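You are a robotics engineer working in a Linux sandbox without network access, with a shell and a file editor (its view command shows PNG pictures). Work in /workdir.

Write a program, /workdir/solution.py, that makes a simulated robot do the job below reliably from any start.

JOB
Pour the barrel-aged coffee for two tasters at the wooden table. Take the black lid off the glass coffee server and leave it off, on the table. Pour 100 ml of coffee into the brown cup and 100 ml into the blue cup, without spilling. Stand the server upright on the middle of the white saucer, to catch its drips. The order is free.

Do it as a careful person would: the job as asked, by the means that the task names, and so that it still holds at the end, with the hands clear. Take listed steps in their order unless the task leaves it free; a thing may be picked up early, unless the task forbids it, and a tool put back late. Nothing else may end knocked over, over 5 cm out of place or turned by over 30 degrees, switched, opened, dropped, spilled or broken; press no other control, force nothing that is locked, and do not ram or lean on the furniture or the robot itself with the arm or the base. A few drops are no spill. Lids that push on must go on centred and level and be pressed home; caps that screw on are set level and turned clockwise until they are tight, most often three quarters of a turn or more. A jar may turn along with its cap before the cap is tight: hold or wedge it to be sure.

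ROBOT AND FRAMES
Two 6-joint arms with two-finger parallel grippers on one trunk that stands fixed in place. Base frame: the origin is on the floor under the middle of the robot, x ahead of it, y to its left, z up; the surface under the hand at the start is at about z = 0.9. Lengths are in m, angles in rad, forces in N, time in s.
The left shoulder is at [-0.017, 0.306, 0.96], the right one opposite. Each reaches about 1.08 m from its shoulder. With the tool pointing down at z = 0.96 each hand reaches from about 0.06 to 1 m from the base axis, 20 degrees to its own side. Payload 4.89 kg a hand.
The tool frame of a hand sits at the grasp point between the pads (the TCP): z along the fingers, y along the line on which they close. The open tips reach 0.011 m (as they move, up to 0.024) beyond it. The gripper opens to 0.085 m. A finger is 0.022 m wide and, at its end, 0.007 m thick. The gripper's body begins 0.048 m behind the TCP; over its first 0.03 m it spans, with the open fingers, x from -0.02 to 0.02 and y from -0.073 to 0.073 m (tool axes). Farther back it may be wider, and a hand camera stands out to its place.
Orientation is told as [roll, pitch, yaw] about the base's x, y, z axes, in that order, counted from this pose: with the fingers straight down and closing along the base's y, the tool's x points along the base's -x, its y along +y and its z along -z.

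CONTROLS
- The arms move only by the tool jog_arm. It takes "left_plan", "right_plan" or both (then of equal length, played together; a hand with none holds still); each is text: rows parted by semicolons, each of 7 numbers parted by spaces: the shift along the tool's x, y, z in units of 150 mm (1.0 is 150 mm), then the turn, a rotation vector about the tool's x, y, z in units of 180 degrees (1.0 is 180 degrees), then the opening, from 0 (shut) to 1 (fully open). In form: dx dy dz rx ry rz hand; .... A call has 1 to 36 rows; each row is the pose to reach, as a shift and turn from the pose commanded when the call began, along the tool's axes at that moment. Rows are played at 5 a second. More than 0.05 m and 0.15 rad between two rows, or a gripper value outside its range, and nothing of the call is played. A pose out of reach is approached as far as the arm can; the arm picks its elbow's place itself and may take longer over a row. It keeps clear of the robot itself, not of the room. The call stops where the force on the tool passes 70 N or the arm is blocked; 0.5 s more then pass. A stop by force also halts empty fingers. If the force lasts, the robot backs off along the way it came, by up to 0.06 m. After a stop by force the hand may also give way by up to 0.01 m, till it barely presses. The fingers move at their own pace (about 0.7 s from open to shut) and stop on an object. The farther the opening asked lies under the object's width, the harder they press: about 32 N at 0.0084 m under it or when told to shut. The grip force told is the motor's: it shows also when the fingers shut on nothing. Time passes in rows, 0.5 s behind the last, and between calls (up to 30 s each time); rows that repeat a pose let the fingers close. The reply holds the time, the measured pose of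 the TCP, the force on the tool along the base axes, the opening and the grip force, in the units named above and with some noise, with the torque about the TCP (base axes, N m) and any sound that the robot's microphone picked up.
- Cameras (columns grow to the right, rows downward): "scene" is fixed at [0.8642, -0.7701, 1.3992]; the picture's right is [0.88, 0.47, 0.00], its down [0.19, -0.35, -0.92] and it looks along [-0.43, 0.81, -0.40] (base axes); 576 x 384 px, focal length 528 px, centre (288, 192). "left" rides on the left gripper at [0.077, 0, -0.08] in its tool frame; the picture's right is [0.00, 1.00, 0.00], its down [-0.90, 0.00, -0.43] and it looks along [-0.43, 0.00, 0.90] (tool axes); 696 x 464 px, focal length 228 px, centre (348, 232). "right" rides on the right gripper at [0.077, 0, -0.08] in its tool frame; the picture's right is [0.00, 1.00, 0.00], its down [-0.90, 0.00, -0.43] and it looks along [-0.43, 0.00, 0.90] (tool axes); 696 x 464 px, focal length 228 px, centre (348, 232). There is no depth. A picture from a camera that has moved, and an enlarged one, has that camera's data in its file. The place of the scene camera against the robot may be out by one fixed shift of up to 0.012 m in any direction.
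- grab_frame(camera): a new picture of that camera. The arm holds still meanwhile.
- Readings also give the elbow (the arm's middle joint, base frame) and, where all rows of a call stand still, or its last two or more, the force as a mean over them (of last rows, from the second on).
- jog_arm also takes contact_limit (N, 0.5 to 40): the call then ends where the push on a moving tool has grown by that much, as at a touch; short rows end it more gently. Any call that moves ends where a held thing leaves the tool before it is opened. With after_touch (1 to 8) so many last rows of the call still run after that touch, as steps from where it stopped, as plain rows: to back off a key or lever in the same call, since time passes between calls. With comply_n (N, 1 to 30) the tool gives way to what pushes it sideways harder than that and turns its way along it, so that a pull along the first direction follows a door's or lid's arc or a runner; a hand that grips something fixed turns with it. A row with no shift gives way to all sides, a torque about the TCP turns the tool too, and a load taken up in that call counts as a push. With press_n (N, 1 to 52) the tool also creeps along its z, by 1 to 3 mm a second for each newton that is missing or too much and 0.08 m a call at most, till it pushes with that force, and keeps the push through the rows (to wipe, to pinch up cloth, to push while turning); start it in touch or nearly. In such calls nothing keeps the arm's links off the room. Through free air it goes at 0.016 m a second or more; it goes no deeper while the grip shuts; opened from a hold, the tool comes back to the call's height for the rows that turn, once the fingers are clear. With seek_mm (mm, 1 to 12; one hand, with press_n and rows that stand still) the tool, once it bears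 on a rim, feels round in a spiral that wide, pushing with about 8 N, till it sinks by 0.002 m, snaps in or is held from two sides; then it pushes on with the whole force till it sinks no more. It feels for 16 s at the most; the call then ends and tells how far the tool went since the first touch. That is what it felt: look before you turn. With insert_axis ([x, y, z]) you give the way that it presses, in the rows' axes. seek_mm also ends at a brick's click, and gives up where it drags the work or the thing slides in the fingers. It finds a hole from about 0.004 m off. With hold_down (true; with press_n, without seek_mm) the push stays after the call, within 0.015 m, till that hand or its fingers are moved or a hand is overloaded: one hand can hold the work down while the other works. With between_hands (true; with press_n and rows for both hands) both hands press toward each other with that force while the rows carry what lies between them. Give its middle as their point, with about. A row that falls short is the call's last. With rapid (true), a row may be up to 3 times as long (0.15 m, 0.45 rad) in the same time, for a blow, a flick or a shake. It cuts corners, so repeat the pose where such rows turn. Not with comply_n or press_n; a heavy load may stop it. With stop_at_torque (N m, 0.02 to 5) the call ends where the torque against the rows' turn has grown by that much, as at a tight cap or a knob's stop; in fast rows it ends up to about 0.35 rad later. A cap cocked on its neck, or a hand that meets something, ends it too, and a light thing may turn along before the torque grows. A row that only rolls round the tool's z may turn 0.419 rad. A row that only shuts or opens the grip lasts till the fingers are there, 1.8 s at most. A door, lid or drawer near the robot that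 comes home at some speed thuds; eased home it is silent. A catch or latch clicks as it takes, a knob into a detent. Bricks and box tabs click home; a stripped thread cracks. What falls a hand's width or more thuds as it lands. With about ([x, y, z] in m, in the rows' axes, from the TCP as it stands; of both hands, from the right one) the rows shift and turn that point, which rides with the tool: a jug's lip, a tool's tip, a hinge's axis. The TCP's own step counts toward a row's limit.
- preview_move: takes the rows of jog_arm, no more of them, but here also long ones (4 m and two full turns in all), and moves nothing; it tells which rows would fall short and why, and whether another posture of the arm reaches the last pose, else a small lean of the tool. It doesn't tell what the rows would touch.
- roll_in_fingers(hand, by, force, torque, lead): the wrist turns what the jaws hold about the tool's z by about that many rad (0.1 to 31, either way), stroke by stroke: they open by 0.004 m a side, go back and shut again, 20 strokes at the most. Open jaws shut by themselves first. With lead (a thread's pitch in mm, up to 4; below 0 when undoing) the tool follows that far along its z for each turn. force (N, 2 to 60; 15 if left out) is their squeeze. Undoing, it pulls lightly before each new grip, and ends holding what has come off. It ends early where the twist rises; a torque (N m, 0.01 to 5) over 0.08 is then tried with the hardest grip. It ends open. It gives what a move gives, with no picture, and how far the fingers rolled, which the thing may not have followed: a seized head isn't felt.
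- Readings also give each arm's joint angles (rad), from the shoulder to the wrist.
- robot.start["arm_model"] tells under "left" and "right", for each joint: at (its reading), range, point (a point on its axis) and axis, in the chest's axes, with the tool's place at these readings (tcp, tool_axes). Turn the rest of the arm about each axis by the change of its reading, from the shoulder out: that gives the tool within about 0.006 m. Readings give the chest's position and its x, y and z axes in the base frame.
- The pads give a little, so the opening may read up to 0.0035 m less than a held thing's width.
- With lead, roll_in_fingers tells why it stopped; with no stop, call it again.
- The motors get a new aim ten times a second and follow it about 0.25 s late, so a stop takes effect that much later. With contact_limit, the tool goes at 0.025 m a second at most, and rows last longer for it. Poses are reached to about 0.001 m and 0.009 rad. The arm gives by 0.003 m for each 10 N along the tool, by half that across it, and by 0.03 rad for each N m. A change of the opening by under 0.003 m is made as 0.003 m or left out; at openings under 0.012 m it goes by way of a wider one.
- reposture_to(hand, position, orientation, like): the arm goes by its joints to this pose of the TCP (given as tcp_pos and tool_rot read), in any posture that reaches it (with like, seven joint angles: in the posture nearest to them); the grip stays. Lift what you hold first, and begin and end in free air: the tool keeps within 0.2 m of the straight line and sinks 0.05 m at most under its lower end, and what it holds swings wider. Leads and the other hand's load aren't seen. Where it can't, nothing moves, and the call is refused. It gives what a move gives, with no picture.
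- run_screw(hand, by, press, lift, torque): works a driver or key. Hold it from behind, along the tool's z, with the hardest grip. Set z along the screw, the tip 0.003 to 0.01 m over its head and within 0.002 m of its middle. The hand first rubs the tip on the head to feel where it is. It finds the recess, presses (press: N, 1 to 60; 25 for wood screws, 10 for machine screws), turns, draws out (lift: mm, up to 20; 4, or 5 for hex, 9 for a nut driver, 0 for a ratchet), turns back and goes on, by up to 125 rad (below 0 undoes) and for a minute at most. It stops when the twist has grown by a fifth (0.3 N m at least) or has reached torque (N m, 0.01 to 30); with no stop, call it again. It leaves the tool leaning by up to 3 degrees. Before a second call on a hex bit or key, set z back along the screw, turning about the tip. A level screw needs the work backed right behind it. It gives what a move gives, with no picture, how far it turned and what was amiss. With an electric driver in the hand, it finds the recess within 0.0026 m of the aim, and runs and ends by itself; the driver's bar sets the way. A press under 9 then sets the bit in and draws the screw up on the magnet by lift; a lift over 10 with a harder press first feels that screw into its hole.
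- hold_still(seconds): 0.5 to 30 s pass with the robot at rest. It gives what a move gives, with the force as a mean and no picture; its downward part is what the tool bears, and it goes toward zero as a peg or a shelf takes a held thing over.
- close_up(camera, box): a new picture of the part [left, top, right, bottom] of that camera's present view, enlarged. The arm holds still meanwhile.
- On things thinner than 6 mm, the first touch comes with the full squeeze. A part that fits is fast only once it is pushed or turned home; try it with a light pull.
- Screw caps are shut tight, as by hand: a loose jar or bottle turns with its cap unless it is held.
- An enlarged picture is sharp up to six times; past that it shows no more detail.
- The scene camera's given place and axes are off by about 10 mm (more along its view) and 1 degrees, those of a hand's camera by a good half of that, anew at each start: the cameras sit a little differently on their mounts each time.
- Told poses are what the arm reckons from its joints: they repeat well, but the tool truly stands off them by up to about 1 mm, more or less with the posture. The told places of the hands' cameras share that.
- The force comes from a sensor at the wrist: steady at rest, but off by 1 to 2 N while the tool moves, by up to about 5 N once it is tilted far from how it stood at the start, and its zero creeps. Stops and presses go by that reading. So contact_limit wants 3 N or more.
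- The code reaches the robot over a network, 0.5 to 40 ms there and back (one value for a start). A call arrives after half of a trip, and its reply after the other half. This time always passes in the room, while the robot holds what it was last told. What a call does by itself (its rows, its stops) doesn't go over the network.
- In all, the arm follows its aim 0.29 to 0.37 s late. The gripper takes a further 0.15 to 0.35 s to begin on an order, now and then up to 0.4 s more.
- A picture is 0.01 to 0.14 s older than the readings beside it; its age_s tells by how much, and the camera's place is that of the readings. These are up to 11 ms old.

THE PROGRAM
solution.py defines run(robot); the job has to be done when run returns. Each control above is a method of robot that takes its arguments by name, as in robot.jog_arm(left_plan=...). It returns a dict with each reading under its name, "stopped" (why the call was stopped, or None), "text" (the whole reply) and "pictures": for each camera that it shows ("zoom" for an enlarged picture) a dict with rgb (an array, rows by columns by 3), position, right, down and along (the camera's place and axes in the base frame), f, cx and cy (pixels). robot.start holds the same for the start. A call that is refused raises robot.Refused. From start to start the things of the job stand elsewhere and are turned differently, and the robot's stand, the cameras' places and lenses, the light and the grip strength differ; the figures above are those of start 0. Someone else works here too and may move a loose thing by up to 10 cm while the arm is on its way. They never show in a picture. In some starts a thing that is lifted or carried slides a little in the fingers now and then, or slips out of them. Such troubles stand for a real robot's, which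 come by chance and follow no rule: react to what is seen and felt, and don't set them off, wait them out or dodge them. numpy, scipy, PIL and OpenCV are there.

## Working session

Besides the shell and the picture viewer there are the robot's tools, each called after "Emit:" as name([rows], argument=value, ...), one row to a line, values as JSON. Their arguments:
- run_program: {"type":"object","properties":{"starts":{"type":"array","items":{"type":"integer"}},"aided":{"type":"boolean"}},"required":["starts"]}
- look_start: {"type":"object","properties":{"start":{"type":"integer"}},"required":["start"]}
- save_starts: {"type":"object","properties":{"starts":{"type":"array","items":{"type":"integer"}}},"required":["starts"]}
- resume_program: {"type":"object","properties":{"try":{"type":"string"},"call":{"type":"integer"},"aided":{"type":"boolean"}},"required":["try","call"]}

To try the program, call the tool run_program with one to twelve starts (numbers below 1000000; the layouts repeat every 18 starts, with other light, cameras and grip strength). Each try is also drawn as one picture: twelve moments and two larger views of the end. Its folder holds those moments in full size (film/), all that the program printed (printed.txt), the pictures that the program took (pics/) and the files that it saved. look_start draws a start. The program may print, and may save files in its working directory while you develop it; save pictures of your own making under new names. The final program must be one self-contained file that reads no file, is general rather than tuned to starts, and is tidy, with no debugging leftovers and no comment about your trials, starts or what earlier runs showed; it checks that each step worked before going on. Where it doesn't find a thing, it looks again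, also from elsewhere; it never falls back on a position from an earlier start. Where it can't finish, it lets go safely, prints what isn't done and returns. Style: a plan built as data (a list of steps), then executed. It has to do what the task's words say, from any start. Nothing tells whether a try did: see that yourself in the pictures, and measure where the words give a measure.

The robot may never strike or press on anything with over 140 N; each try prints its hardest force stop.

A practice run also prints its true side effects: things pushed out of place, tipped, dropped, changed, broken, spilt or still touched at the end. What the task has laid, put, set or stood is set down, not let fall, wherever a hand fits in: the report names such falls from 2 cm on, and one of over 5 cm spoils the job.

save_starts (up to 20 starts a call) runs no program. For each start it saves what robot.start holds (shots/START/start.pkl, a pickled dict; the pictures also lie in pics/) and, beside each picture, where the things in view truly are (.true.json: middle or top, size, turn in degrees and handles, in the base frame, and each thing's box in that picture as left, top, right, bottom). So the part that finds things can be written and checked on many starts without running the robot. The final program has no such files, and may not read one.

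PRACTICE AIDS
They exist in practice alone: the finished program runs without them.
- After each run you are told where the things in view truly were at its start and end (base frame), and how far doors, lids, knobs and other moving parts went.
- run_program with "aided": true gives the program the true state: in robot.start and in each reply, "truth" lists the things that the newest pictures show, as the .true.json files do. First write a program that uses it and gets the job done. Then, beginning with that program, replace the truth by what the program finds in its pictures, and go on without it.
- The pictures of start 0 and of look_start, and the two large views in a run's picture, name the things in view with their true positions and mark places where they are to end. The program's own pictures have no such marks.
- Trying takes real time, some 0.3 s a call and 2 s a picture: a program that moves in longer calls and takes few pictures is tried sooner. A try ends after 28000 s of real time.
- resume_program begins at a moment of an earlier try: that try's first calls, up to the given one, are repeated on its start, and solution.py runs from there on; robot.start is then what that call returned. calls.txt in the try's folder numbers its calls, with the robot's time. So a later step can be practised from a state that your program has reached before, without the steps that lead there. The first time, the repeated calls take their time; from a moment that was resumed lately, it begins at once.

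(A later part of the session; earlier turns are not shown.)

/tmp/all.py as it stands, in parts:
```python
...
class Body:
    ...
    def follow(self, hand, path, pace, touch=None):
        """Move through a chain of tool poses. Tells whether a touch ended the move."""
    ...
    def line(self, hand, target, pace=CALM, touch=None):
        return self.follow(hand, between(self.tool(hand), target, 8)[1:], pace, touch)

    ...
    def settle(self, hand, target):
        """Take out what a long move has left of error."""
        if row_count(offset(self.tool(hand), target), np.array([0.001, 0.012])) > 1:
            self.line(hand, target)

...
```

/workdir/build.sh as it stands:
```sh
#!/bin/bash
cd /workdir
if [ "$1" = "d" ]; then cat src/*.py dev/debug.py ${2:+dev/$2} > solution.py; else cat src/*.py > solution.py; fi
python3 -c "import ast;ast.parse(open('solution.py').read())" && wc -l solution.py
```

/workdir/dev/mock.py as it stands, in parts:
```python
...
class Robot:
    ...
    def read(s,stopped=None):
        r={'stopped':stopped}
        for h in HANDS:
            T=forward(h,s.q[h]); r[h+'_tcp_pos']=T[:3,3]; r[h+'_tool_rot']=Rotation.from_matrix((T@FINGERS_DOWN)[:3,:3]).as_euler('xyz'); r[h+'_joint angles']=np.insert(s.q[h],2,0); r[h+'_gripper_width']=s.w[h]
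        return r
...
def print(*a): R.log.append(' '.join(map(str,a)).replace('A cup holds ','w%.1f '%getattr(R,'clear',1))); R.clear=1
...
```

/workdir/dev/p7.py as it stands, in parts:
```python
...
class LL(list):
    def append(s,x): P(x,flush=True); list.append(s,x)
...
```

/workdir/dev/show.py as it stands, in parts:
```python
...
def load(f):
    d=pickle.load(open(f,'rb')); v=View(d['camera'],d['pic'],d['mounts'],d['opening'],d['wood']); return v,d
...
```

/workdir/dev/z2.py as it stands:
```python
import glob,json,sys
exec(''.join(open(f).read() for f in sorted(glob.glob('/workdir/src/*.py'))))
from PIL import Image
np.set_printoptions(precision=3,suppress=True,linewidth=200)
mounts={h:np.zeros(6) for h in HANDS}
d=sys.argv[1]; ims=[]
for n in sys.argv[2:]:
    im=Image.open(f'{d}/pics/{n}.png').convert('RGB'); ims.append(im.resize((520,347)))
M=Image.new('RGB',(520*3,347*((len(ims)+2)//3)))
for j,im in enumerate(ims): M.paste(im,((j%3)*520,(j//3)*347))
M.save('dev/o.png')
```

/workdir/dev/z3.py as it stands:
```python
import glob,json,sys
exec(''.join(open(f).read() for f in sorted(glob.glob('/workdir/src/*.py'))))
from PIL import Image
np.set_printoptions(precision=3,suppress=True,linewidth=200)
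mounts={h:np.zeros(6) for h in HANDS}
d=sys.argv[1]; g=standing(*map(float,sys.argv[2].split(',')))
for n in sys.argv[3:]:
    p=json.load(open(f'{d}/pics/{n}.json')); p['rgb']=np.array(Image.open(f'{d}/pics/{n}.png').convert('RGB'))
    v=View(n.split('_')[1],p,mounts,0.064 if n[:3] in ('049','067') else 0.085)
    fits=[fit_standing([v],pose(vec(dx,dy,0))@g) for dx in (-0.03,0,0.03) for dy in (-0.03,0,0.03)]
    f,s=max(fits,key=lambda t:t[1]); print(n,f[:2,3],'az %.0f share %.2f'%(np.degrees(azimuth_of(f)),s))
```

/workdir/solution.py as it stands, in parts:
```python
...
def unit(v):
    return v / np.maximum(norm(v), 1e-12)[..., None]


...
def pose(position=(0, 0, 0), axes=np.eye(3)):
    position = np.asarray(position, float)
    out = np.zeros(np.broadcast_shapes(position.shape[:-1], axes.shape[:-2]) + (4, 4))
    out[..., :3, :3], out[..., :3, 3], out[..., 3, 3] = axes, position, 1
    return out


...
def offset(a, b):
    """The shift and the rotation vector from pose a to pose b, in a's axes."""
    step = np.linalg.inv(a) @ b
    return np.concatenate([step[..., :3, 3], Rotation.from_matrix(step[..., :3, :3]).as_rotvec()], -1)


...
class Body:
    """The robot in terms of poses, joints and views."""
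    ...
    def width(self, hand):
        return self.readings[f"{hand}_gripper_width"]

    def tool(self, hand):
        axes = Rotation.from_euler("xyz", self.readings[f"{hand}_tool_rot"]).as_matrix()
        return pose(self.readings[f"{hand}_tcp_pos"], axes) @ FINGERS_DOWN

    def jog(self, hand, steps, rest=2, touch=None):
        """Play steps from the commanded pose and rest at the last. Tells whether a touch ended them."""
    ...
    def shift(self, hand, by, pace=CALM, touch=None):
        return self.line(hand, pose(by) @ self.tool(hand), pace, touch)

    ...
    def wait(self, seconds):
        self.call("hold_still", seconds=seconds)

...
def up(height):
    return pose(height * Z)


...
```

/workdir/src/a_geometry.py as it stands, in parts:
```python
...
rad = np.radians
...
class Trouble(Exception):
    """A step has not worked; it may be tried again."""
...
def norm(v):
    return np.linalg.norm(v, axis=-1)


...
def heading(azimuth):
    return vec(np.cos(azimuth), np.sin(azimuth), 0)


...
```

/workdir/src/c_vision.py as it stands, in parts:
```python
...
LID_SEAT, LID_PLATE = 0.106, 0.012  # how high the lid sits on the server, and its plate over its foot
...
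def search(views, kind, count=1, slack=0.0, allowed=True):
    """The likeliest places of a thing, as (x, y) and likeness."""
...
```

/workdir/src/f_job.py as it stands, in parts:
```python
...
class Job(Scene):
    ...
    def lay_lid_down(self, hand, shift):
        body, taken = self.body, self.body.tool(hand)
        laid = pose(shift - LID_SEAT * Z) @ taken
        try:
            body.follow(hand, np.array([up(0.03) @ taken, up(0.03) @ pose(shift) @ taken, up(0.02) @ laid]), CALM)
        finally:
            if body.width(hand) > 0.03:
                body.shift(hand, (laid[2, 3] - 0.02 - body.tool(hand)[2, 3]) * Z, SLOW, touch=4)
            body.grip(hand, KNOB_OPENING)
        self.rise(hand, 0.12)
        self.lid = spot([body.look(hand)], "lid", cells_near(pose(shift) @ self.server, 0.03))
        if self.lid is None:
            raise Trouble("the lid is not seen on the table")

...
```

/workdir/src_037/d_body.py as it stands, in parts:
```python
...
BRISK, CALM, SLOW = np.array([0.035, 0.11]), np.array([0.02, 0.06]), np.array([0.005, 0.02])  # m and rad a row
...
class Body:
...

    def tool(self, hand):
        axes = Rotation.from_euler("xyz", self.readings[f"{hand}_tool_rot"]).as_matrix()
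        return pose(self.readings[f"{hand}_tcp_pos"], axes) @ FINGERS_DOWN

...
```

View /workdir/dev/o.png

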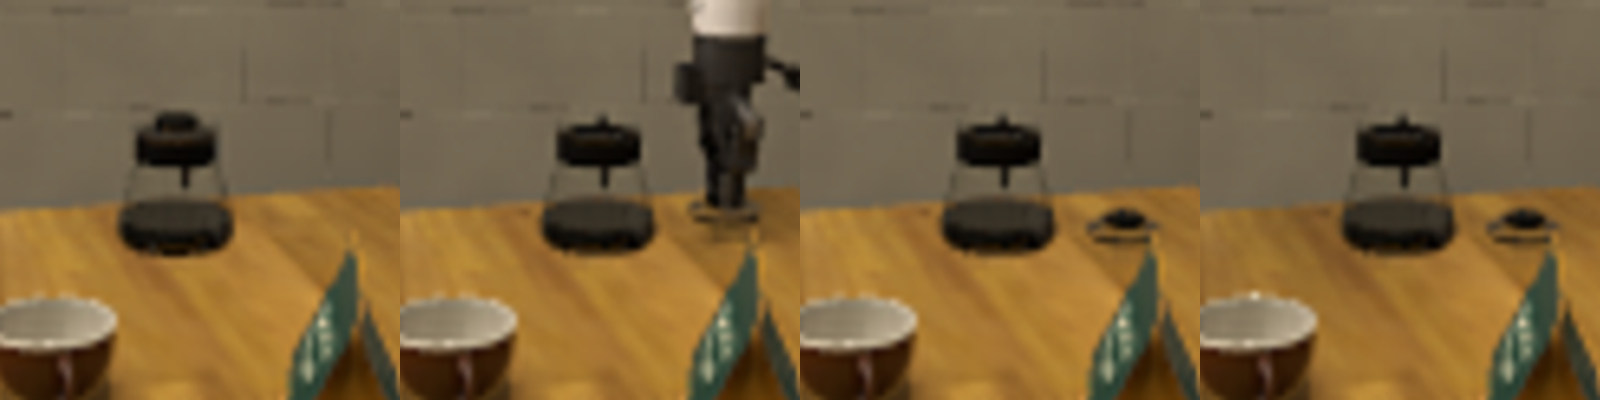

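```bash
cd /workdir && ls -d runs/*_start63; for d in runs/*_start63; do echo $d; sed -E 's/ +/ /g' $d/log.txt | sed -n 1,22p | cut -c1-220; done; grep -h HEARD runs/0[34]*/log.txt | sed -E 's/^\[[0-9]+ [0-9]+s\] //' | sort | uniq -c
```

```text
runs/040_start63
runs/040_start63
[38 55s] > identify
[38 55s] mounts 3 {'left': array([-1.245, 2.035, 7.392, 6.677, 6.07 , -0.849]), 'right': array([ -0.297, -2.39 , 0.35 , -4.157, 5.439, -10.518])}
[38 55s] stands right 10 0.5234 -0.0481 0.9000 az 43.1 tilt 0.0 share 0.72 moved [-4.6 -2.1 0. ] [ 0. 0. 43.1] T(0.5227 -0.0477 0.9000 az 43 tilt 0)
[38 55s] stands right 10 0.5234 -0.0481 0.9000 az 43.1 tilt 0.0 share 0.72 moved [-0. 0. 0.] [0. 0. 0.] T(0.5227 -0.0477 0.9000 az 43 tilt 0)
[38 55s] > grasp_lid right 0.5234 -0.0481 1.0355 az -160.0 tilt 180.0
[41 69s] fit lid 1 0.5251 -0.0482 1.0060 az 43.1 tilt 0.0 share 0.72 moved [ 1.176 -1.233 0. ] [ 0. 0. -0.] T(0.5230 -0.0480 1.0060 az 43 tilt 0)
[45 72s] STOP stopped in row 5 (right hand): the force on the tool changed by as much as was asked; the commanded {'right': ([0.5255, -0.048, 1.035], [-0.3, 0.1, 2.4], 0.0644)}
[48 76s] HEARD pop
[48 76s] grip right 0 -> 0.0456 [0.5253, -0.0476, 1.0394] [0.6, 3.0, 1.5]
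[48 76s] > lay_lid_down right
[52 82s] STOP stopped in row 7 (right hand): the force on the tool changed by as much as was asked; the commanded {'right': ([0.4862, -0.206, 0.9333], [0.0, 0.5, 0.8], 0.0456)}
[53 84s] grip right 0.064 -> 0.0644 [0.4862, -0.2061, 0.9333] [-0.2, 0.3, -0.2]
[56 87s] search lid [([0.484, -0.206], 0.8)]
[56 87s] fit lid 1 0.4854 -0.2072 0.9000 az 0.0 tilt 0.0 share 1.00 moved [ 1.436 -1.178 0. ] [0. 0. 0.] T(0.4840 -0.2070 0.9000 az 43 tilt 0)
[56 87s] > pick_up_server
[56 87s] > reach_handle ('right', 1, '+1/p16/s6')
[59 122s] stands right 1 0.5173 -0.0756 0.9000 az 42.8 tilt 0.0 share 0.51 moved [-23.2 -15.9 0. ] [ 0. 0. -0.3] T(0.5147 -0.0757 0.9000 az 43 tilt 0)
[59 122s] ! reach_handle: the server is not where it was
[59 122s] ! pick_up_server: the server is not where it was
[95 177s] > identify
[95 177s] stands right 10 0.5160 -0.0760 0.9000 az 42.5 tilt 0.0 share 0.79 moved [-0. -2. 0.] [ 0. 0. 42.5] T(0.5147 -0.0757 0.9000 az 43 tilt 0)
[95 177s] stands right 10 0.5160 -0.0760 0.9000 az 42.5 tilt 0.0 share 0.79 moved [ 0. -0. 0.] [0. 0. 0.] T(0.5147 -0.0757 0.9000 az 43 tilt 0)
     97 HEARD pop
      5 HEARD thud
```

```bash
cd /workdir && python3 - <<'E'
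import glob,re,numpy as np
rows=[]
for f in sorted(glob.glob('runs/0[2-4]*/log.txt')):
    L=open(f).read().split('\n')
    try:
        i=next(k for k,l in enumerate(L) if '> lay_lid_down' in l)
    except StopIteration: continue
    T=lambda l:[float(x) for x in re.search(r'T\(([-\d.]+) ([-\d.]+)',l).groups()]
    b=[l for l in L[:i] if re.search(r'\] (stands|fit lid)',l) and 'T(' in l]
    a=[l for l in L[i:] if re.search(r'\] stands',l) and 'T(' in l]
    ld=[l for l in L[i:] if re.search(r'\] fit lid',l)]
    if not(a and b and ld): continue
    g=[l for l in L[:i] if '> grasp_lid' in l][-1]
    p0=np.array(T(b[-1])); p1=np.array(T(a[0])); lid=np.array([float(x) for x in re.search(r'fit lid 1 ([-\d.]+) ([-\d.]+)',ld[0]).groups()])
    u=(lid-p0)/np.linalg.norm(lid-p0); m=p1-p0
    rows.append((np.linalg.norm(m)*1000,f,m@u*1000,np.cross(np.append(u,0),np.append(m,0))[2]*1000,np.linalg.norm(lid-p0),g[-50:]))
rows.sort(reverse=True)
print(len(rows))
for r in rows[:15]: print('%.1f %s along %.1f across %.1f dist %.3f %s'%r)
E
```

```text
111
28.9 runs/040_start63/log.txt along 28.9 across -1.7 dist 0.164 d right 0.5234 -0.0481 1.0355 az -160.0 tilt 180.0
2.9 runs/029_start22/log.txt along -2.3 across -1.8 dist 0.158 lid right 0.5320 -0.1338 1.0355 az -160.0 tilt nan
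2.7 runs/020_start17/log.txt along -0.9 across 2.5 dist 0.162 d right 0.4542 -0.1574 1.0355 az -160.0 tilt 180.0
2.5 runs/040_start59/log.txt along 0.6 across 2.4 dist 0.165 d right 0.3887 -0.0976 1.0355 az -160.0 tilt 180.0
2.1 runs/040_start67/log.txt along 1.1 across 1.8 dist 0.160 id right 0.5601 -0.2442 1.0355 az 180.0 tilt 180.0
2.1 runs/046_start140/log.txt along 1.6 across -1.3 dist 0.161 lid left 0.8661 0.2184 1.0369 az -180.0 tilt 172.0
2.1 runs/046_start142/log.txt along -0.1 across 2.1 dist 0.162 id right 0.4573 -0.2209 1.0355 az 180.0 tilt 180.0
2.0 runs/042_start103/log.txt along -2.0 across 0.1 dist 0.156 id right 0.5605 -0.2450 1.0355 az 180.0 tilt 180.0
1.8 runs/029_start9/log.txt along -1.3 across -1.3 dist 0.156 d right 0.5225 -0.0464 1.0355 az -160.0 tilt 180.0
1.8 runs/041_start72/log.txt along 1.8 across -0.1 dist 0.165 id right 0.5153 -0.2808 1.0355 az 180.0 tilt 180.0
1.8 runs/042_start107/log.txt along -1.6 across 0.8 dist 0.158 d right 0.4532 -0.1581 1.0355 az -160.0 tilt 180.0
1.7 runs/024_start3/log.txt along -0.0 across 1.7 dist 0.162 _lid left 0.6234 0.1030 1.0355 az 160.0 tilt 180.0
1.6 runs/045_start121/log.txt along 1.1 across -1.2 dist 0.161 id right 0.5590 -0.2413 1.0355 az 180.0 tilt 180.0
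1.6 runs/029_start14/log.txt along 1.6 across 0.1 dist 0.160 lid left 0.8641 0.2179 1.0369 az -180.0 tilt 172.0
1.6 runs/020_start14/log.txt along 1.6 across 0.1 dist 0.159 lid left 0.8644 0.2182 1.0369 az -180.0 tilt 172.0
```

```bash
cd /workdir && cp solution.py dev/final_047.py && cat > dev/y40.py <<'E'
def run(robot):
    b = Body(robot); hand = 'right'; b.opening[hand] = 0
    def show(tag):
        r = robot.grab_frame(camera='scene'); r2 = robot.grab_frame(camera='right')
        T = {t['name']: t for t in (r.get('truth') or []) + (r2.get('truth') or [])}
        print(tag, b.readings[hand + '_tcp_pos'], b.readings[hand + '_contact_force'], b.width(hand), [(n, T[n]['centre'], T[n].get('tilt')) for n in ('coffee server', 'server lid') if n in T])
    show('start')
    taken = b.tool(hand); u = unit(np.array([-0.159, 0.009, 0]))
    rows = [up(0.0195) @ taken, up(0.03) @ pose(0.009 * u) @ taken]
    b.jog(hand, offset(taken, np.array(rows)), rest=2); show('two rows')
    b.wait(1); show('waited')
    for k in range(3):
        b.shift(hand, 0.012 * u); show('side')
E
./build.sh d y40.py
```

```text
1702 solution.py
```

Emit:
resume_program(try="047_start1010", call=48, aided=true)

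```text
start 1010: the program ran to its end; ended at 81 s after 21 calls; force stops 0; side effects: server/cap is still touched; picture: runs/048_start1010/film.png
truly, at the start (base frame, m): coffee server middle [0.507, -0.285, 0.96], turned 68.0 degrees; coffee cup middle [0.273, 0.108, 0.929], turned 83.0 degrees; coffee cup middle [0.687, 0.069, 0.929], turned -88.0 degrees; saucer middle [1.032, 0.16, 0.91], turned 122.0 degrees; server lid middle [0.511, -0.275, 1.017], turned 68.0 degrees; coffee bag middle [0.565, 0.331, 0.992], turned 71.0 degrees
truly, at the end (base frame, m): coffee server middle [0.506, -0.284, 0.96], turned 68.0 degrees; coffee cup middle [0.273, 0.108, 0.929], turned 83.0 degrees; coffee cup middle [0.687, 0.069, 0.929], turned -88.0 degrees; saucer middle [1.032, 0.16, 0.91], turned 122.0 degrees; server lid middle [0.466, -0.272, 1.046], turned 68.0 degrees; coffee bag middle [0.565, 0.331, 0.992], turned 71.0 degrees; kitchen scale middle [0.84, -0.23, 0.909], turned 90.0 degrees
start [0.511, -0.2741, 1.0389] [-0.8, -1.4, 2.8] 0.0455 [('coffee server', [0.507, -0.285, 0.96], 0), ('server lid', [0.511, -0.275, 1.017], 0)]
two rows [0.5022, -0.2734, 1.0681] [-0.1, -0.3, -0.2] 0.0455 [('coffee server', [0.506, -0.284, 0.96], 0), ('server lid', [0.502, -0.274, 1.047], 0)]
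waited [0.5022, -0.2734, 1.0681] [-0.2, -0.3, -0.3] 0.0455 [('coffee server', [0.506, -0.284, 0.96], 0), ('server lid', [0.502, -0.274, 1.047], 0)]
side [0.49, -0.2723, 1.0682] [0.2, -0.9, 0.1] 0.0455 [('coffee server', [0.506, -0.284, 0.96], 0), ('server lid', [0.49, -0.273, 1.047], 0)]
side [0.4781, -0.2716, 1.0681] [0.6, -0.1, 0.8] 0.0455 [('coffee server', [0.506, -0.284, 0.96], 0), ('server lid', [0.478, -0.272, 1.047], 0)]
side [0.4663, -0.271, 1.0681] [0.4, -0.5, 0.4] 0.0455 [('coffee server', [0.506, -0.284, 0.96], 0), ('server lid', [0.466, -0.272, 1.046], 0)]
```

```bash
cd /workdir && cat > dev/y41.py <<'E'
def run(robot):
    b = Body(robot); hand = 'right'; b.opening[hand] = 0
    def show(tag):
        r = robot.grab_frame(camera='scene'); r2 = robot.grab_frame(camera='right')
        T = {t['name']: t for t in (r.get('truth') or []) + (r2.get('truth') or [])}
        print(tag, b.readings[hand + '_tcp_pos'], b.readings[hand + '_contact_force'], b.width(hand), [(n, T[n]['centre'], T[n].get('tilt')) for n in ('coffee server', 'server lid') if n in T])
    taken = b.tool(hand); shift = np.array([-0.159, 0.009, 0]); laid = pose(shift - LID_SEAT * Z) @ taken
    if MODE == 0:
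        b.follow(hand, np.array([up(0.03) @ taken, up(0.03) @ pose(shift) @ taken, up(0.02) @ laid]), CALM)
    else:
        b.shift(hand, 0.03 * Z, SLOW)
        b.follow(hand, np.array([up(0.03) @ pose(shift) @ taken, up(0.02) @ laid]), CALM)
    show('after')
MODE = 0
E
./build.sh d y41.py
```

```text
1703 solution.py
```

Emit:
resume_program(try="047_start1010", call=48, aided=true)

```text
start 1010: the program ran to its end; ended at 78 s after 4 calls; force stops 0; side effects: server/cap is still touched; picture: runs/049_start1010/film.png
truly, at the start (base frame, m): coffee server middle [0.507, -0.285, 0.96], turned 68.0 degrees; coffee cup middle [0.273, 0.108, 0.929], turned 83.0 degrees; coffee cup middle [0.687, 0.069, 0.929], turned -88.0 degrees; saucer middle [1.032, 0.16, 0.91], turned 122.0 degrees; server lid middle [0.511, -0.275, 1.017], turned 68.0 degrees; coffee bag middle [0.565, 0.331, 0.992], turned 71.0 degrees
truly, at the end (base frame, m): coffee server middle [0.507, -0.284, 0.96], turned 68.0 degrees; coffee cup middle [0.273, 0.108, 0.929], turned 83.0 degrees; coffee cup middle [0.687, 0.069, 0.929], turned -88.0 degrees; saucer middle [1.032, 0.16, 0.91], turned 122.0 degrees; server lid middle [0.352, -0.264, 0.932], turned 68.0 degrees; coffee bag middle [0.565, 0.331, 0.992], turned 71.0 degrees
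truly, parts that move: kitchen scale tare button slides from 0 (shut) to 2 (open) mm: -0 at the start, -0 to -0 on the way, -0 at the end
after [0.3514, -0.2636, 0.9532] [0.4, -0.8, 0.4] 0.0455 [('coffee server', [0.507, -0.284, 0.96], 0), ('server lid', [0.352, -0.264, 0.932], 0)]
```

```bash
cd /workdir && sed -i 's/^MODE = 0/MODE = 1/' dev/y41.py && ./build.sh d y41.py
```

```text
1703 solution.py
```

Emit:
resume_program(try="047_start1010", call=48, aided=true)

```text
start 1010: the program ran to its end; ended at 80 s after 6 calls; force stops 0; side effects: server/cap is still touched; picture: runs/050_start1010/film.png
truly, at the start (base frame, m): coffee server middle [0.507, -0.285, 0.96], turned 68.0 degrees; coffee cup middle [0.273, 0.108, 0.929], turned 83.0 degrees; coffee cup middle [0.687, 0.069, 0.929], turned -88.0 degrees; saucer middle [1.032, 0.16, 0.91], turned 122.0 degrees; server lid middle [0.511, -0.275, 1.017], turned 68.0 degrees; coffee bag middle [0.565, 0.331, 0.992], turned 71.0 degrees
truly, at the end (base frame, m): coffee server middle [0.507, -0.284, 0.96], turned 68.0 degrees; coffee cup middle [0.273, 0.108, 0.929], turned 83.0 degrees; coffee cup middle [0.687, 0.069, 0.929], turned -88.0 degrees; saucer middle [1.032, 0.16, 0.91], turned 122.0 degrees; server lid middle [0.352, -0.265, 0.93], turned 68.0 degrees; coffee bag middle [0.565, 0.331, 0.992], turned 71.0 degrees
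truly, parts that move: kitchen scale tare button slides from 0 (shut) to 2 (open) mm: -0 at the start, -0 to -0 on the way, -0 at the end
after [0.3522, -0.2649, 0.9512] [1.2, -0.1, 0.2] 0.0455 [('coffee server', [0.507, -0.284, 0.96], 0), ('server lid', [0.352, -0.265, 0.93], 0)]
```

```bash
cd /workdir && cat > dev/y42.py <<'E'
def run(robot):
    b = Body(robot); hand = 'right'
    print(robot.start['text'][:600])
    r = robot.grab_frame(camera='scene'); r2 = robot.grab_frame(camera='right')
    T = {t['name']: t for t in (r.get('truth') or []) + (r2.get('truth') or [])}
    print([(n, T[n]['centre'], T[n].get('tilt')) for n in ('coffee server', 'server lid') if n in T])
E
./build.sh d y42.py; sed -n 44,54p runs/047_start1010/calls.txt
```

```text
1695 solution.py
44 68.9 s preview_move
45 70.4 s jog_arm
46 70.4 s preview_move
47 71.7 s jog_arm
48 74.0 s jog_arm
49 74.0 s preview_move
50 78.3 s jog_arm
51 78.3 s preview_move
52 80.2 s jog_arm
53 82.3 s jog_arm
54 82.3 s preview_move
```

Emit:
resume_program(try="047_start1010", call=50, aided=true)

```text
start 1010: the program ran to its end; ended at 78 s after 2 calls; force stops 0; side effects: server/cap is still touched; picture: runs/051_start1010/film.png
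truly, at the start (base frame, m): coffee server middle [0.507, -0.285, 0.96], turned 68.0 degrees; coffee cup middle [0.273, 0.108, 0.929], turned 83.0 degrees; coffee cup middle [0.687, 0.069, 0.929], turned -88.0 degrees; saucer middle [1.032, 0.16, 0.91], turned 122.0 degrees; server lid middle [0.511, -0.275, 1.017], turned 68.0 degrees; coffee bag middle [0.565, 0.331, 0.992], turned 71.0 degrees
truly, at the end (base frame, m): coffee server middle [0.484, -0.283, 0.96], turned 70.0 degrees; coffee cup middle [0.273, 0.108, 0.929], turned 83.0 degrees; coffee cup middle [0.687, 0.069, 0.929], turned -88.0 degrees; saucer middle [1.032, 0.16, 0.91], turned 122.0 degrees; server lid middle [0.352, -0.266, 0.932], turned 68.0 degrees; coffee bag middle [0.565, 0.331, 0.992], turned 71.0 degrees
truly, parts that move: kitchen scale tare button slides from 0 (shut) to 2 (open) mm: -0 at the start, -0 to -0 on the way, -0 at the end
time: 78.3
left_tcp_pos: [0.3526, 0.37, 1.2775]
left_tool_rot: [-0.003, -0.002, 0.3]
left_contact_force: [-0.3, -0.1, -0.1]
left_mean force: [-0.16, 0.19, -0.03]
left_moment: [0.02, -0.05, -0.01]
left_gripper_width: 0.0851
left_finger_force: 0.1
left_joint angles: [-0.302, -0.452, 0.0, 1.555, 1.105, 1.567, -0.002]
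left_elbow: [-0.1151, 0.3581, 1.3418]
right_tcp_pos: [0.3518, -0.2653, 0.9533]
right_tool_rot: [-0.004, -0.002, 0.002]
right_contact_force: [0.6, -0.8, 0.6]
right_mean force: [0.65, -0.67, 0.09]
right_moment: [0.12, 0.11, 0.02]
right_gripper_width: 0.0455
right_finger_force: 21.6
rig
[('coffee server', [0.484, -0.283, 0.96], 0), ('server lid', [0.352, -0.266, 0.932], 0)]
```

```bash
cd /workdir && cat > dev/y41.py <<'E'
def run(robot):
    import time
    b = Body(robot); hand = 'right'; b.opening[hand] = 0
    def show(tag):
        r = robot.grab_frame(camera='scene'); r2 = robot.grab_frame(camera='right')
        T = {t['name']: t for t in (r.get('truth') or []) + (r2.get('truth') or [])}
        print(tag, b.readings[hand + '_tcp_pos'], b.readings[hand + '_mean force'], b.width(hand), [(n, T[n]['centre'], T[n].get('tilt')) for n in ('coffee server', 'server lid') if n in T])
    home = b.tool(hand)
    for k in range(8):
        taken = b.tool(hand); shift = 0.1588 * heading(rad(177 + 0 * k)); laid = pose(shift - LID_SEAT * Z) @ taken
        time.sleep(0.013 * k)
        b.follow(hand, np.array([up(0.03) @ taken, up(0.03) @ pose(shift) @ taken, up(0.02) @ laid]), CALM)
        show(k)
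        b.shift(hand, 0.12 * Z)
        r = robot.grab_frame(camera='scene'); t = [t for t in r['truth'] if t['name'] == 'coffee server'][0]
        c = np.array(t['centre'][:2]) + 0.0113 * heading(rad(t['yaw']))[:2]
        goal = home.copy(); goal[:2, 3] = c + (0.001, 0.001)
        b.line(hand, up(0.03) @ goal); b.settle(hand, up(0.03) @ goal); b.line(hand, up(0.001) @ goal, SLOW, touch=5)
E
./build.sh d y41.py
```

```text
1707 solution.py
```

Emit:
resume_program(try="047_start1010", call=48, aided=true)

```text
start 1010: the program ran to its end; ended at 168 s after 88 calls; force stops 0; side effects: server/cap is still touched; picture: runs/052_start1010/film.png
truly, at the start (base frame, m): coffee server middle [0.507, -0.285, 0.96], turned 68.0 degrees; coffee cup middle [0.273, 0.108, 0.929], turned 83.0 degrees; coffee cup middle [0.687, 0.069, 0.929], turned -88.0 degrees; saucer middle [1.032, 0.16, 0.91], turned 122.0 degrees; server lid middle [0.511, -0.275, 1.017], turned 68.0 degrees; coffee bag middle [0.565, 0.331, 0.992], turned 71.0 degrees
truly, at the end (base frame, m): coffee server middle [0.507, -0.284, 0.96], turned 68.0 degrees; coffee cup middle [0.273, 0.108, 0.929], turned 83.0 degrees; coffee cup middle [0.687, 0.069, 0.929], turned -88.0 degrees; saucer middle [1.032, 0.16, 0.91], turned 122.0 degrees; server lid middle [0.512, -0.273, 1.021], turned 67.0 degrees; kitchen scale middle [0.84, -0.23, 0.909], turned 90.0 degrees; coffee bag middle [0.565, 0.331, 0.992], turned 71.0 degrees; kitchen scale tare button middle [0.926, -0.175, 0.919], slid to -0.0 (shut 0.0, open 0.002)
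truly, parts that move: kitchen scale tare button slides from 0 (shut) to 2 (open) mm: -0 at the start, -0 to -0 on the way, -0 at the end
0 [0.3516, -0.2643, 0.9531] [0.7, -0.67, 0.04] 0.0455 [('coffee server', [0.507, -0.284, 0.96], 0), ('server lid', [0.352, -0.265, 0.931], 0)]
1 [0.3537, -0.2641, 0.9562] [0.76, -0.78, 0.54] 0.0455 [('coffee server', [0.507, -0.284, 0.96], 0), ('server lid', [0.354, -0.264, 0.935], 0)]
2 [0.3533, -0.2645, 0.9575] [0.29, -0.11, 0.54] 0.0455 [('coffee server', [0.507, -0.284, 0.96], 0), ('server lid', [0.354, -0.265, 0.936], 0)]
3 [0.3536, -0.2638, 0.9564] [0.22, -0.37, 0.01] 0.0455 [('coffee server', [0.507, -0.284, 0.96], 0), ('server lid', [0.354, -0.264, 0.935], 0)]
4 [0.3533, -0.2649, 0.9567] [0.29, -0.14, 0.1] 0.0455 [('coffee server', [0.507, -0.284, 0.96], 0), ('server lid', [0.353, -0.265, 0.935], 0)]
5 [0.3542, -0.2639, 0.9571] [0.25, -0.5, 0.36] 0.0455 [('coffee server', [0.507, -0.284, 0.96], 0), ('server lid', [0.354, -0.264, 0.935], 0)]
6 [0.3539, -0.2642, 0.957] [0.79, -0.56, 0.46] 0.0455 [('coffee server', [0.507, -0.284, 0.96], 0), ('server lid', [0.354, -0.265, 0.935], 0)]
7 [0.3538, -0.2638, 0.9564] [0.17, -0.89, 0.17] 0.0455 [('coffee server', [0.507, -0.284, 0.96], 0), ('server lid', [0.354, -0.264, 0.935], 0)]
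```

```bash
cd /workdir && python3 - <<'E'
import glob,re,numpy as np
z=[];w=[]
for f in sorted(glob.glob('runs/04[0-6]*/log.txt')):
    L=open(f).read().split('\n')
    for l in L:
        m=re.search(r'grip \w+ 0.064 -> [\d.]+ \[.*\] \[([-\d.]+), ([-\d.]+), ([-\d.]+)\]',l)
        if m: z.append(float(m.group(3)))
z=np.array(z); print(len(z),z.mean(),z.std(),z.min(),z.max())
E
cat runs/043_start*/printed.txt | head -12
```

```text
75 0.25466666666666665 0.42151894645700355 -1.1 1.6
A cup holds 101 ml.
A cup holds 100 ml.
A cup holds 100 ml.
A cup holds 99 ml.
A cup holds 101 ml.
A cup holds 100 ml.
```

```bash
cd /workdir && python3 - <<'E'
p='src/f_job.py'; s=open(p).read()
a='''            body.follow(hand, np.array([up(0.03) @ taken, up(0.03) @ pose(shift) @ taken, up(0.02) @ laid]), CALM)
'''
b='''            body.line(hand, up(0.03) @ taken, SLOW)  # clear of the server's mouth before it goes sideways
            if body.load(hand) > 3:
                raise Trouble("the server hangs on its lid")
            body.follow(hand, np.array([up(0.03) @ pose(shift) @ taken, up(0.02) @ laid]), CALM)
'''
assert a in s; open(p,'w').write(s.replace(a,b))
p='src/d_body.py'; s=open(p).read()
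a='''    def tool(self, hand):
'''
b='''    def load(self, hand):
        """The weight that a hand bears, in N."""
        return -self.readings[f"{hand}_contact_force"][2]

    def tool(self, hand):
'''
assert a in s; open(p,'w').write(s.replace(a,b))
E
grep -n 'contact_force' dev/mock.py | head -3; ./build.sh; python3 dev/lint.py; W=260 dev/L.sh 046 137 '.' | grep -v ' ml ' | sed -n 1,75p
```

```text
1602 solution.py
unused def run
[38 54s] > identify
[38 54s] mounts 3 {'left': array([-5.423, -1.409, 5.652, -7.806, -6.451, 8.773]), 'right': array([-1.771, -2.047, -1.786, -0.411, -2.704, 4.058])}
[38 54s] stands right 10 0.8973 0.1569 az -28.9 share 0.76 moved [5.3 2.9 0. ] [ 0. 0. -28.9] T(0.8970 0.1563 az -28 tilt 0)
[38 54s] > grasp_lid left 0.8927 0.1585 1.0379 az 160.0 tilt 164.0
[41 72s] fit lid 1 0.8954 0.1572 1.0060 az -28.9 share 0.67 moved [-1.775 -0.628 0. ] [0. 0. 0.] T(0.8970 0.1560 1.0060 az -28 tilt 0)
[45 75s] STOP touch 6 {'left': ([0.8912, 0.1592, 1.0368], [0.2, 0.2, 1.6], 0.0644)}
[48 78s] HEARD pop
[48 78s] grip left 0 -> 0.0451 [0.8906, 0.1586, 1.0415] [-2.2, -1.1, 1.7]
[48 78s] > lay_lid_down left
[52 84s] STOP touch 6 {'left': ([0.8019, 0.0243, 0.935], [0.2, 0.2, 1.4], 0.0451)}
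[53 87s] grip left 0.064 -> 0.0636 [0.8019, 0.0243, 0.935] [0.5, 0.4, 0.5]
[56 89s] search lid [([0.808, 0.022], 0.84)]
[56 89s] fit lid 1 0.8062 0.0229 az 0.0 share 1.00 moved [-1.832 0.941 0. ] [0. 0. 0.] T(0.8080 0.0220 az -28 tilt 0)
[56 89s] > pick_up_server
[56 89s] > slide_server
[56 89s] > reach_handle ('left', 1, None)
[59 122s] stands left 1 0.8970 0.1575 az -28.1 share 0.49 moved [-0.5 0.4 0. ] [0. 0. 0.8] T(0.8970 0.1563 az -28 tilt 0)
[62 124s] stands left 1 0.8975 0.1572 az -28.1 share 0.46 moved [ 0.7 -0.1 0. ] [ 0. 0. -0.] T(0.8970 0.1563 az -28 tilt 0)
[63 126s] grip left 0.03 -> 0.03 [0.9308, 0.1395, 1.0724] [0.1, 0.4, 0.3]
[66 133s] grip left 0 -> 0.0095 [0.9579, 0.1249, 1.0089] [0.1, -0.5, 0.9]
[70 138s] > let_go ('left', 1, None)
[71 140s] grip left 0.03 -> 0.03 [0.8945, 0.1714, 1.009] [-0.2, -0.1, -0.4]
[74 145s] grip left 0.085 -> 0.0848 [0.8793, 0.1976, 1.0731] [0.2, 0.1, -0.7]
[75 145s] stands left 1 0.8596 0.2302 az -58.9 share 0.45 moved [ 0.2 -1.5 0. ] [0. 0. 1.2] T(0.8592 0.2297 az -59 tilt 0)
[79 152s] > reach_handle ('right', -1, '+1/p8/s0')
[85 163s] stands right 1 0.8576 0.2301 az -59.2 share 0.36 moved [-1. -1.8 0. ] [ 0. 0. -0.3] T(0.8592 0.2297 az -59 tilt 0)
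[88 165s] stands right 1 0.8580 0.2302 az -59.1 share 0.64 moved [0.1 0.4 0. ] [0. 0. 0.1] T(0.8592 0.2297 az -59 tilt 0)
[89 168s] grip right 0.021 -> 0.0207 [0.8323, 0.1278, 0.991] [-1.3, -1.9, -0.3]
[92 174s] grip right 0 -> 0.0109 [0.8827, 0.1558, 0.982] [-1.3, -2.7, 0.2]
[93 176s] grip right 0.0145 -> 0.014 [0.8827, 0.1558, 0.982] [-1.8, -1.8, 0.0]
[96 180s] grip right 0 -> 0.0104 [0.8921, 0.1614, 0.981] [0.5, -2.4, 0.2]
[102 186s] held right 1 0.8572 0.2291 0.9255 az -60.1 tilt 0.1 share 0.45 moved [ 0.1 -0.6 0.9] [ 0.1 0.1 -1. ] T(0.8582 0.2307 0.9240 az -59 tilt 0)
[102 186s] swing 1.0 lean [0.1 0.1] total [ 0.3 -2.1 0.7 -0. 0. -1. ]
[104 189s] > carry 0.3400 0.2300 0.9900 az 0.0
[107 195s] held right 1 0.3390 0.2235 0.9930 az -2.6 tilt 2.3 share 0.40 moved [-0.9 -5.6 0.6] [-2.9 -0.2 -2.6] T(0.3397 0.2262 0.9890 az -1 tilt 2)
[107 195s] swing 4.6 lean [-2.8 -0.2] total [-0.5 -7.1 1.6 0. 0. -3.6]
[107 195s] > lower 0.3400 0.2300 az 0.0
[113 202s] STOP touch 10 {'right': ([0.4175, 0.2327, 0.9805], [-1.3, -3.5, -4.8], 0.0104)}
[113 202s] > let_go ('right', -1, None)
[114 204s] grip right 0.0145 -> 0.0148 [0.4173, 0.2327, 0.9805] [-1.3, -2.8, -2.0]
[117 208s] grip right 0.021 -> 0.0204 [0.418, 0.2204, 0.9818] [-0.3, -2.7, -0.3]
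[120 212s] grip right 0.085 -> 0.0851 [0.4204, 0.1632, 0.9878] [-2.0, -2.9, -1.7]
[121 212s] stands right 1 0.3390 0.2323 az 1.8 share 0.57 moved [-1. 2.3 0. ] [0. 0. 1.8] T(0.3397 0.2316 az 2 tilt 0)
[125 220s] > pick_up_server
[125 220s] > reach_handle ('right', 1, '+1/p16/s18')
[131 231s] stands right 1 0.3383 0.2322 az 1.3 share 0.55 moved [-0.8 -0.1 0. ] [ 0. 0. -0.5] T(0.3397 0.2316 az 2 tilt 0)
[134 234s] stands right 1 0.3389 0.2315 az 2.0 share 0.56 moved [ 0.6 -0.7 0. ] [0. 0. 0.7] T(0.3397 0.2316 az 2 tilt 0)
[137 238s] grip right 0.021 -> 0.0216 [0.4368, 0.1642, 1.0044] [-1.4, -2.1, -1.8]
[140 243s] grip right 0 -> 0.0109 [0.42, 0.2173, 0.9865] [-0.8, -3.2, -0.1]
[141 245s] grip right 0.0145 -> 0.014 [0.42, 0.2173, 0.9865] [-1.6, -2.7, -1.1]
[144 249s] grip right 0 -> 0.0104 [0.4173, 0.2277, 0.9819] [-1.3, -2.9, -1.8]
[150 256s] held right 1 0.3414 0.2292 0.9270 az -0.5 tilt 1.7 share 0.44 moved [ 1.5 -2.9 2.7] [-0.7 -1.5 -2.4] T(0.3397 0.2306 0.9240 az 2 tilt 0)
[150 256s] swing 2.9 lean [-0.6 -1.5] total [-0.4 -5.1 4.7 0. 0. -2.4]
[152 259s] > carry 1.0116 -0.1253 1.0610 az -90.0
[156 270s] > watch cup 1.0116 -0.0533 az 0.0
[159 276s] fit cup 1 1.0127 -0.0516 az 0.0 share 1.00 moved [1.073 1.717 0. ] [0. 0. 0.] T(1.0126 -0.0525 az 145 tilt 0) T(1.0428 -0.2135 az -169 tilt 0)
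[160 276s] held right 1 1.0082 -0.1301 1.0556 az -91.9 tilt 5.8 share 0.50 moved [ 3. -3.4 -3.9] [-4.9 -1.2 -2.2] T(1.0162 -0.1267 1.0460 az -91 tilt 6)
[160 276s] swing 7.7 lean [-5.5 -2.8] total [ 1.2 -4.5 2.2 0. 0. -4.5]
[161 276s] held right 1 1.0075 -0.1304 1.0560 az -92.3 tilt 6.1 share 0.50 moved [ 0.3 -0.7 0.3] [-0.2 -0.1 -0.4] T(1.0162 -0.1267 1.0460 az -91 tilt 6)
[161 276s] swing 8.1 lean [-5.6 -2.9] total [ 1.5 -5.4 2.7 0. 0. -4.9]
[162 276s] held right 1 1.0078 -0.1302 1.0557 az -92.4 tilt 6.1 share 0.48 moved [-0.2 0.3 -0.2] [-0. -0. -0.1] T(1.0162 -0.1267 1.0460 az -91 tilt 6)
[162 276s] swing 8.2 lean [-5.7 -2.9] total [ 1.3 -5.2 2.5 -0. 0. -5. ]
[162 276s] > carry 1.0657 -0.2806 1.0360 az -70.0
[168 317s] > watch cup 1.0410 -0.2130 az 0.0
[171 323s] fit cup 1 1.0425 -0.2113 az 0.0 share 1.00 moved [1.445 1.647 0. ] [0. 0. 0.] T(1.0126 -0.0525 az 145 tilt 0) T(1.0428 -0.2135 az -169 tilt 0)
[172 323s] held right 1 1.0609 -0.2877 1.0330 az -70.6 tilt 6.4 share 0.48 moved [-0.6 0.7 -0.1] [-0. 0. -0.2] T(1.0670 -0.2815 1.0220 az -69 tilt 6)
[172 323s] swing 8.2 lean [-5.7 -2.9] total [ 0.8 -4.7 2.2 0. 0. -5.1]
[216 387s] held right 1 1.0613 -0.2850 1.0327 az -70.7 tilt 6.4 share 0.49 moved [-0.1 -0.2 0.6] [-0.3 0.2 -0.6] T(1.0680 -0.2785 1.0220 az -69 tilt 6)
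[216 387s] swing 8.9 lean [-6. -2.8] total [ 1. -5.2 2.6 0. 0. -5.8]
[216 387s] > carry 0.3800 -0.2100 0.9900 az 40.0
[225 409s] held right 1 0.3826 -0.2100 0.9830 az 40.1 tilt 8.0 share 0.41 moved [-2.6 4.9 -4. ] [-1.5 -0.9 0.3] T(0.3782 -0.2061 0.9700 az 39 tilt 9)
[225 409s] swing 10.0 lean [-7.5 -3.6] total [-2.7 1.9 -1.2 -0. 0. -5.3]
[225 409s] > lower 0.3800 -0.2100 az 40.0
[229 414s] STOP touch 10 {'right': ([0.4483, -0.1646, 0.9823], [-1.1, -1.7, -5.9], 0.0104)}
[229 414s] > let_go ('right', 1, None)
```

```bash
cd /workdir && grep -n 'self.readings\|tcp_pos\|gripper_width' dev/mock.py | head; ls runs/047_start1019/pics | grep png | grep -v zoom | tr '\n' ' '; grep grab runs/047_start1019/calls.txt | tr '\n' ';'
```

```text
13:            T=forward(h,s.q[h]); r[h+'_tcp_pos']=T[:3,3]; r[h+'_tool_rot']=Rotation.from_matrix((T@FINGERS_DOWN)[:3,:3]).as_euler('xyz'); r[h+'_joint angles']=np.insert(s.q[h],2,0); r[h+'_gripper_width']=s.w[h]
000_left.png 000_right.png 000_scene.png 008_left.png 011_left.png 015_left.png 019_left.png 022_left.png 028_right.png 032_right.png 035_right.png 039_right.png 042_right.png 049_left.png 067_left.png 071_left.png 075_left.png 092_left.png 101_right.png 104_right.png 120_right.png 129_left.png 130_right.png 131_right.png 132_right.png 143_left.png 144_right.png 145_right.png 146_right.png 157_left.png 158_right.png 219_right.png 220_right.png 228_right.png 245_right.png 253_left.png 256_left.png 259_left.png 262_left.png 265_left.png 271_right.png 274_right.png 277_right.png 280_right.png 283_right.png 289_right.png 292_right.png 309_right.png 318_left.png 319_right.png 361_right.png 373_left.png 374_right.png 386_right.png 387_left.png 7 7.2 s grab_frame;10 11.3 s grab_frame;13 14.8 s grab_frame;16 21.1 s grab_frame;19 25.2 s grab_frame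;24 31.7 s grab_frame;27 35.8 s grab_frame;30 39.3 s grab_frame;33 45.6 s grab_frame;36 49.7 s grab_frame;41 70.5 s grab_frame;56 87.6 s grab_frame;59 116.9 s grab_frame;62 118.7 s grab_frame;77 142.5 s grab_frame;84 154.2 s grab_frame;87 156.4 s grab_frame;101 176.7 s grab_frame;108 193.6 s grab_frame;109 193.7 s grab_frame;110 194.6 s grab_frame;111 222.5 s grab_frame;120 241.4 s grab_frame;121 241.5 s grab_frame;122 242.5 s grab_frame;123 270.5 s grab_frame;132 286.5 s grab_frame;133 286.6 s grab_frame;190 369.7 s grab_frame;191 370.6 s grab_frame;198 410.8 s grab_frame;214 429.0 s grab_frame;221 437.6 s grab_frame;224 441.6 s grab_frame;227 445.1 s grab_frame;230 451.4 s grab_frame;233 455.5 s grab_frame;238 462.2 s grab_frame;241 466.3 s grab_frame;244 469.8 s grab_frame;247 476.0 s grab_frame;250 480.1 s grab_frame;255 518.0 s grab_frame;258 520.4 s grab_frame;274 542.0 s grab_frame;283 561.3 s grab_frame;284 561.4 s grab_frame;324 628.1 s grab_frame;335 650.6 s grab_frame;336 650.6 s grab_frame;348 665.0 s grab_frame;349 665.5 s grab_frame;
```

```bash
cd /workdir && export OMP_NUM_THREADS=1 OPENBLAS_NUM_THREADS=1 && sed -i "13s/r\[h+'_gripper_width'\]=s.w\[h\]/r[h+'_gripper_width']=s.w[h]; r[h+'_contact_force']=np.zeros(3)/" dev/mock.py && python3 dev/z2.py runs/047_start1019 219_right 220_right 228_right 245_right 271_right 289_right; python3 dev/z3.py runs/047_start1019 0.32,-0.16 245_right 271_right 274_right 289_right 292_right; sed -n 198,216p runs/047_start1019/calls.txt | grep -v prev | tr '\n' ';'; cat runs/047_start1019/pics/228_right.json runs/047_start1019/pics/245_right.json
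```

```text
245_right [ 0.332 -0.115] az 27 share 0.37
271_right [ 0.334 -0.113] az 24 share 0.29
274_right [ 0.38  -0.142] az 171 share 0.35
289_right [ 0.33  -0.106] az 21 share 0.40
292_right [ 0.329 -0.108] az 21 share 0.33
198 410.8 s grab_frame;200 413.7 s jog_arm;202 414.9 s jog_arm;204 416.2 s jog_arm;206 418.4 s jog_arm;207 420.7 s jog_arm;209 422.1 s jog_arm;210 424.1 s jog_arm;212 426.6 s jog_arm;213 429.0 s jog_arm;214 429.0 s grab_frame;216 431.2 s jog_arm;{"position": [0.4421, -0.1119, 1.1684], "right": [0.3694, 0.915, 0.1626], "down": [0.6966, -0.1568, -0.7002], "along": [-0.6151, 0.3719, -0.6953], "f": 228.4, "cx": 348.0, "cy": 232.0, "age_s": 0.046}{"position": [0.5255, -0.1453, 1.0738], "right": [0.3868, 0.912, 0.1366], "down": [0.533, -0.1003, -0.8401], "along": [-0.7525, 0.3977, -0.525], "f": 228.4, "cx": 348.0, "cy": 232.0, "age_s": 0.053}
```

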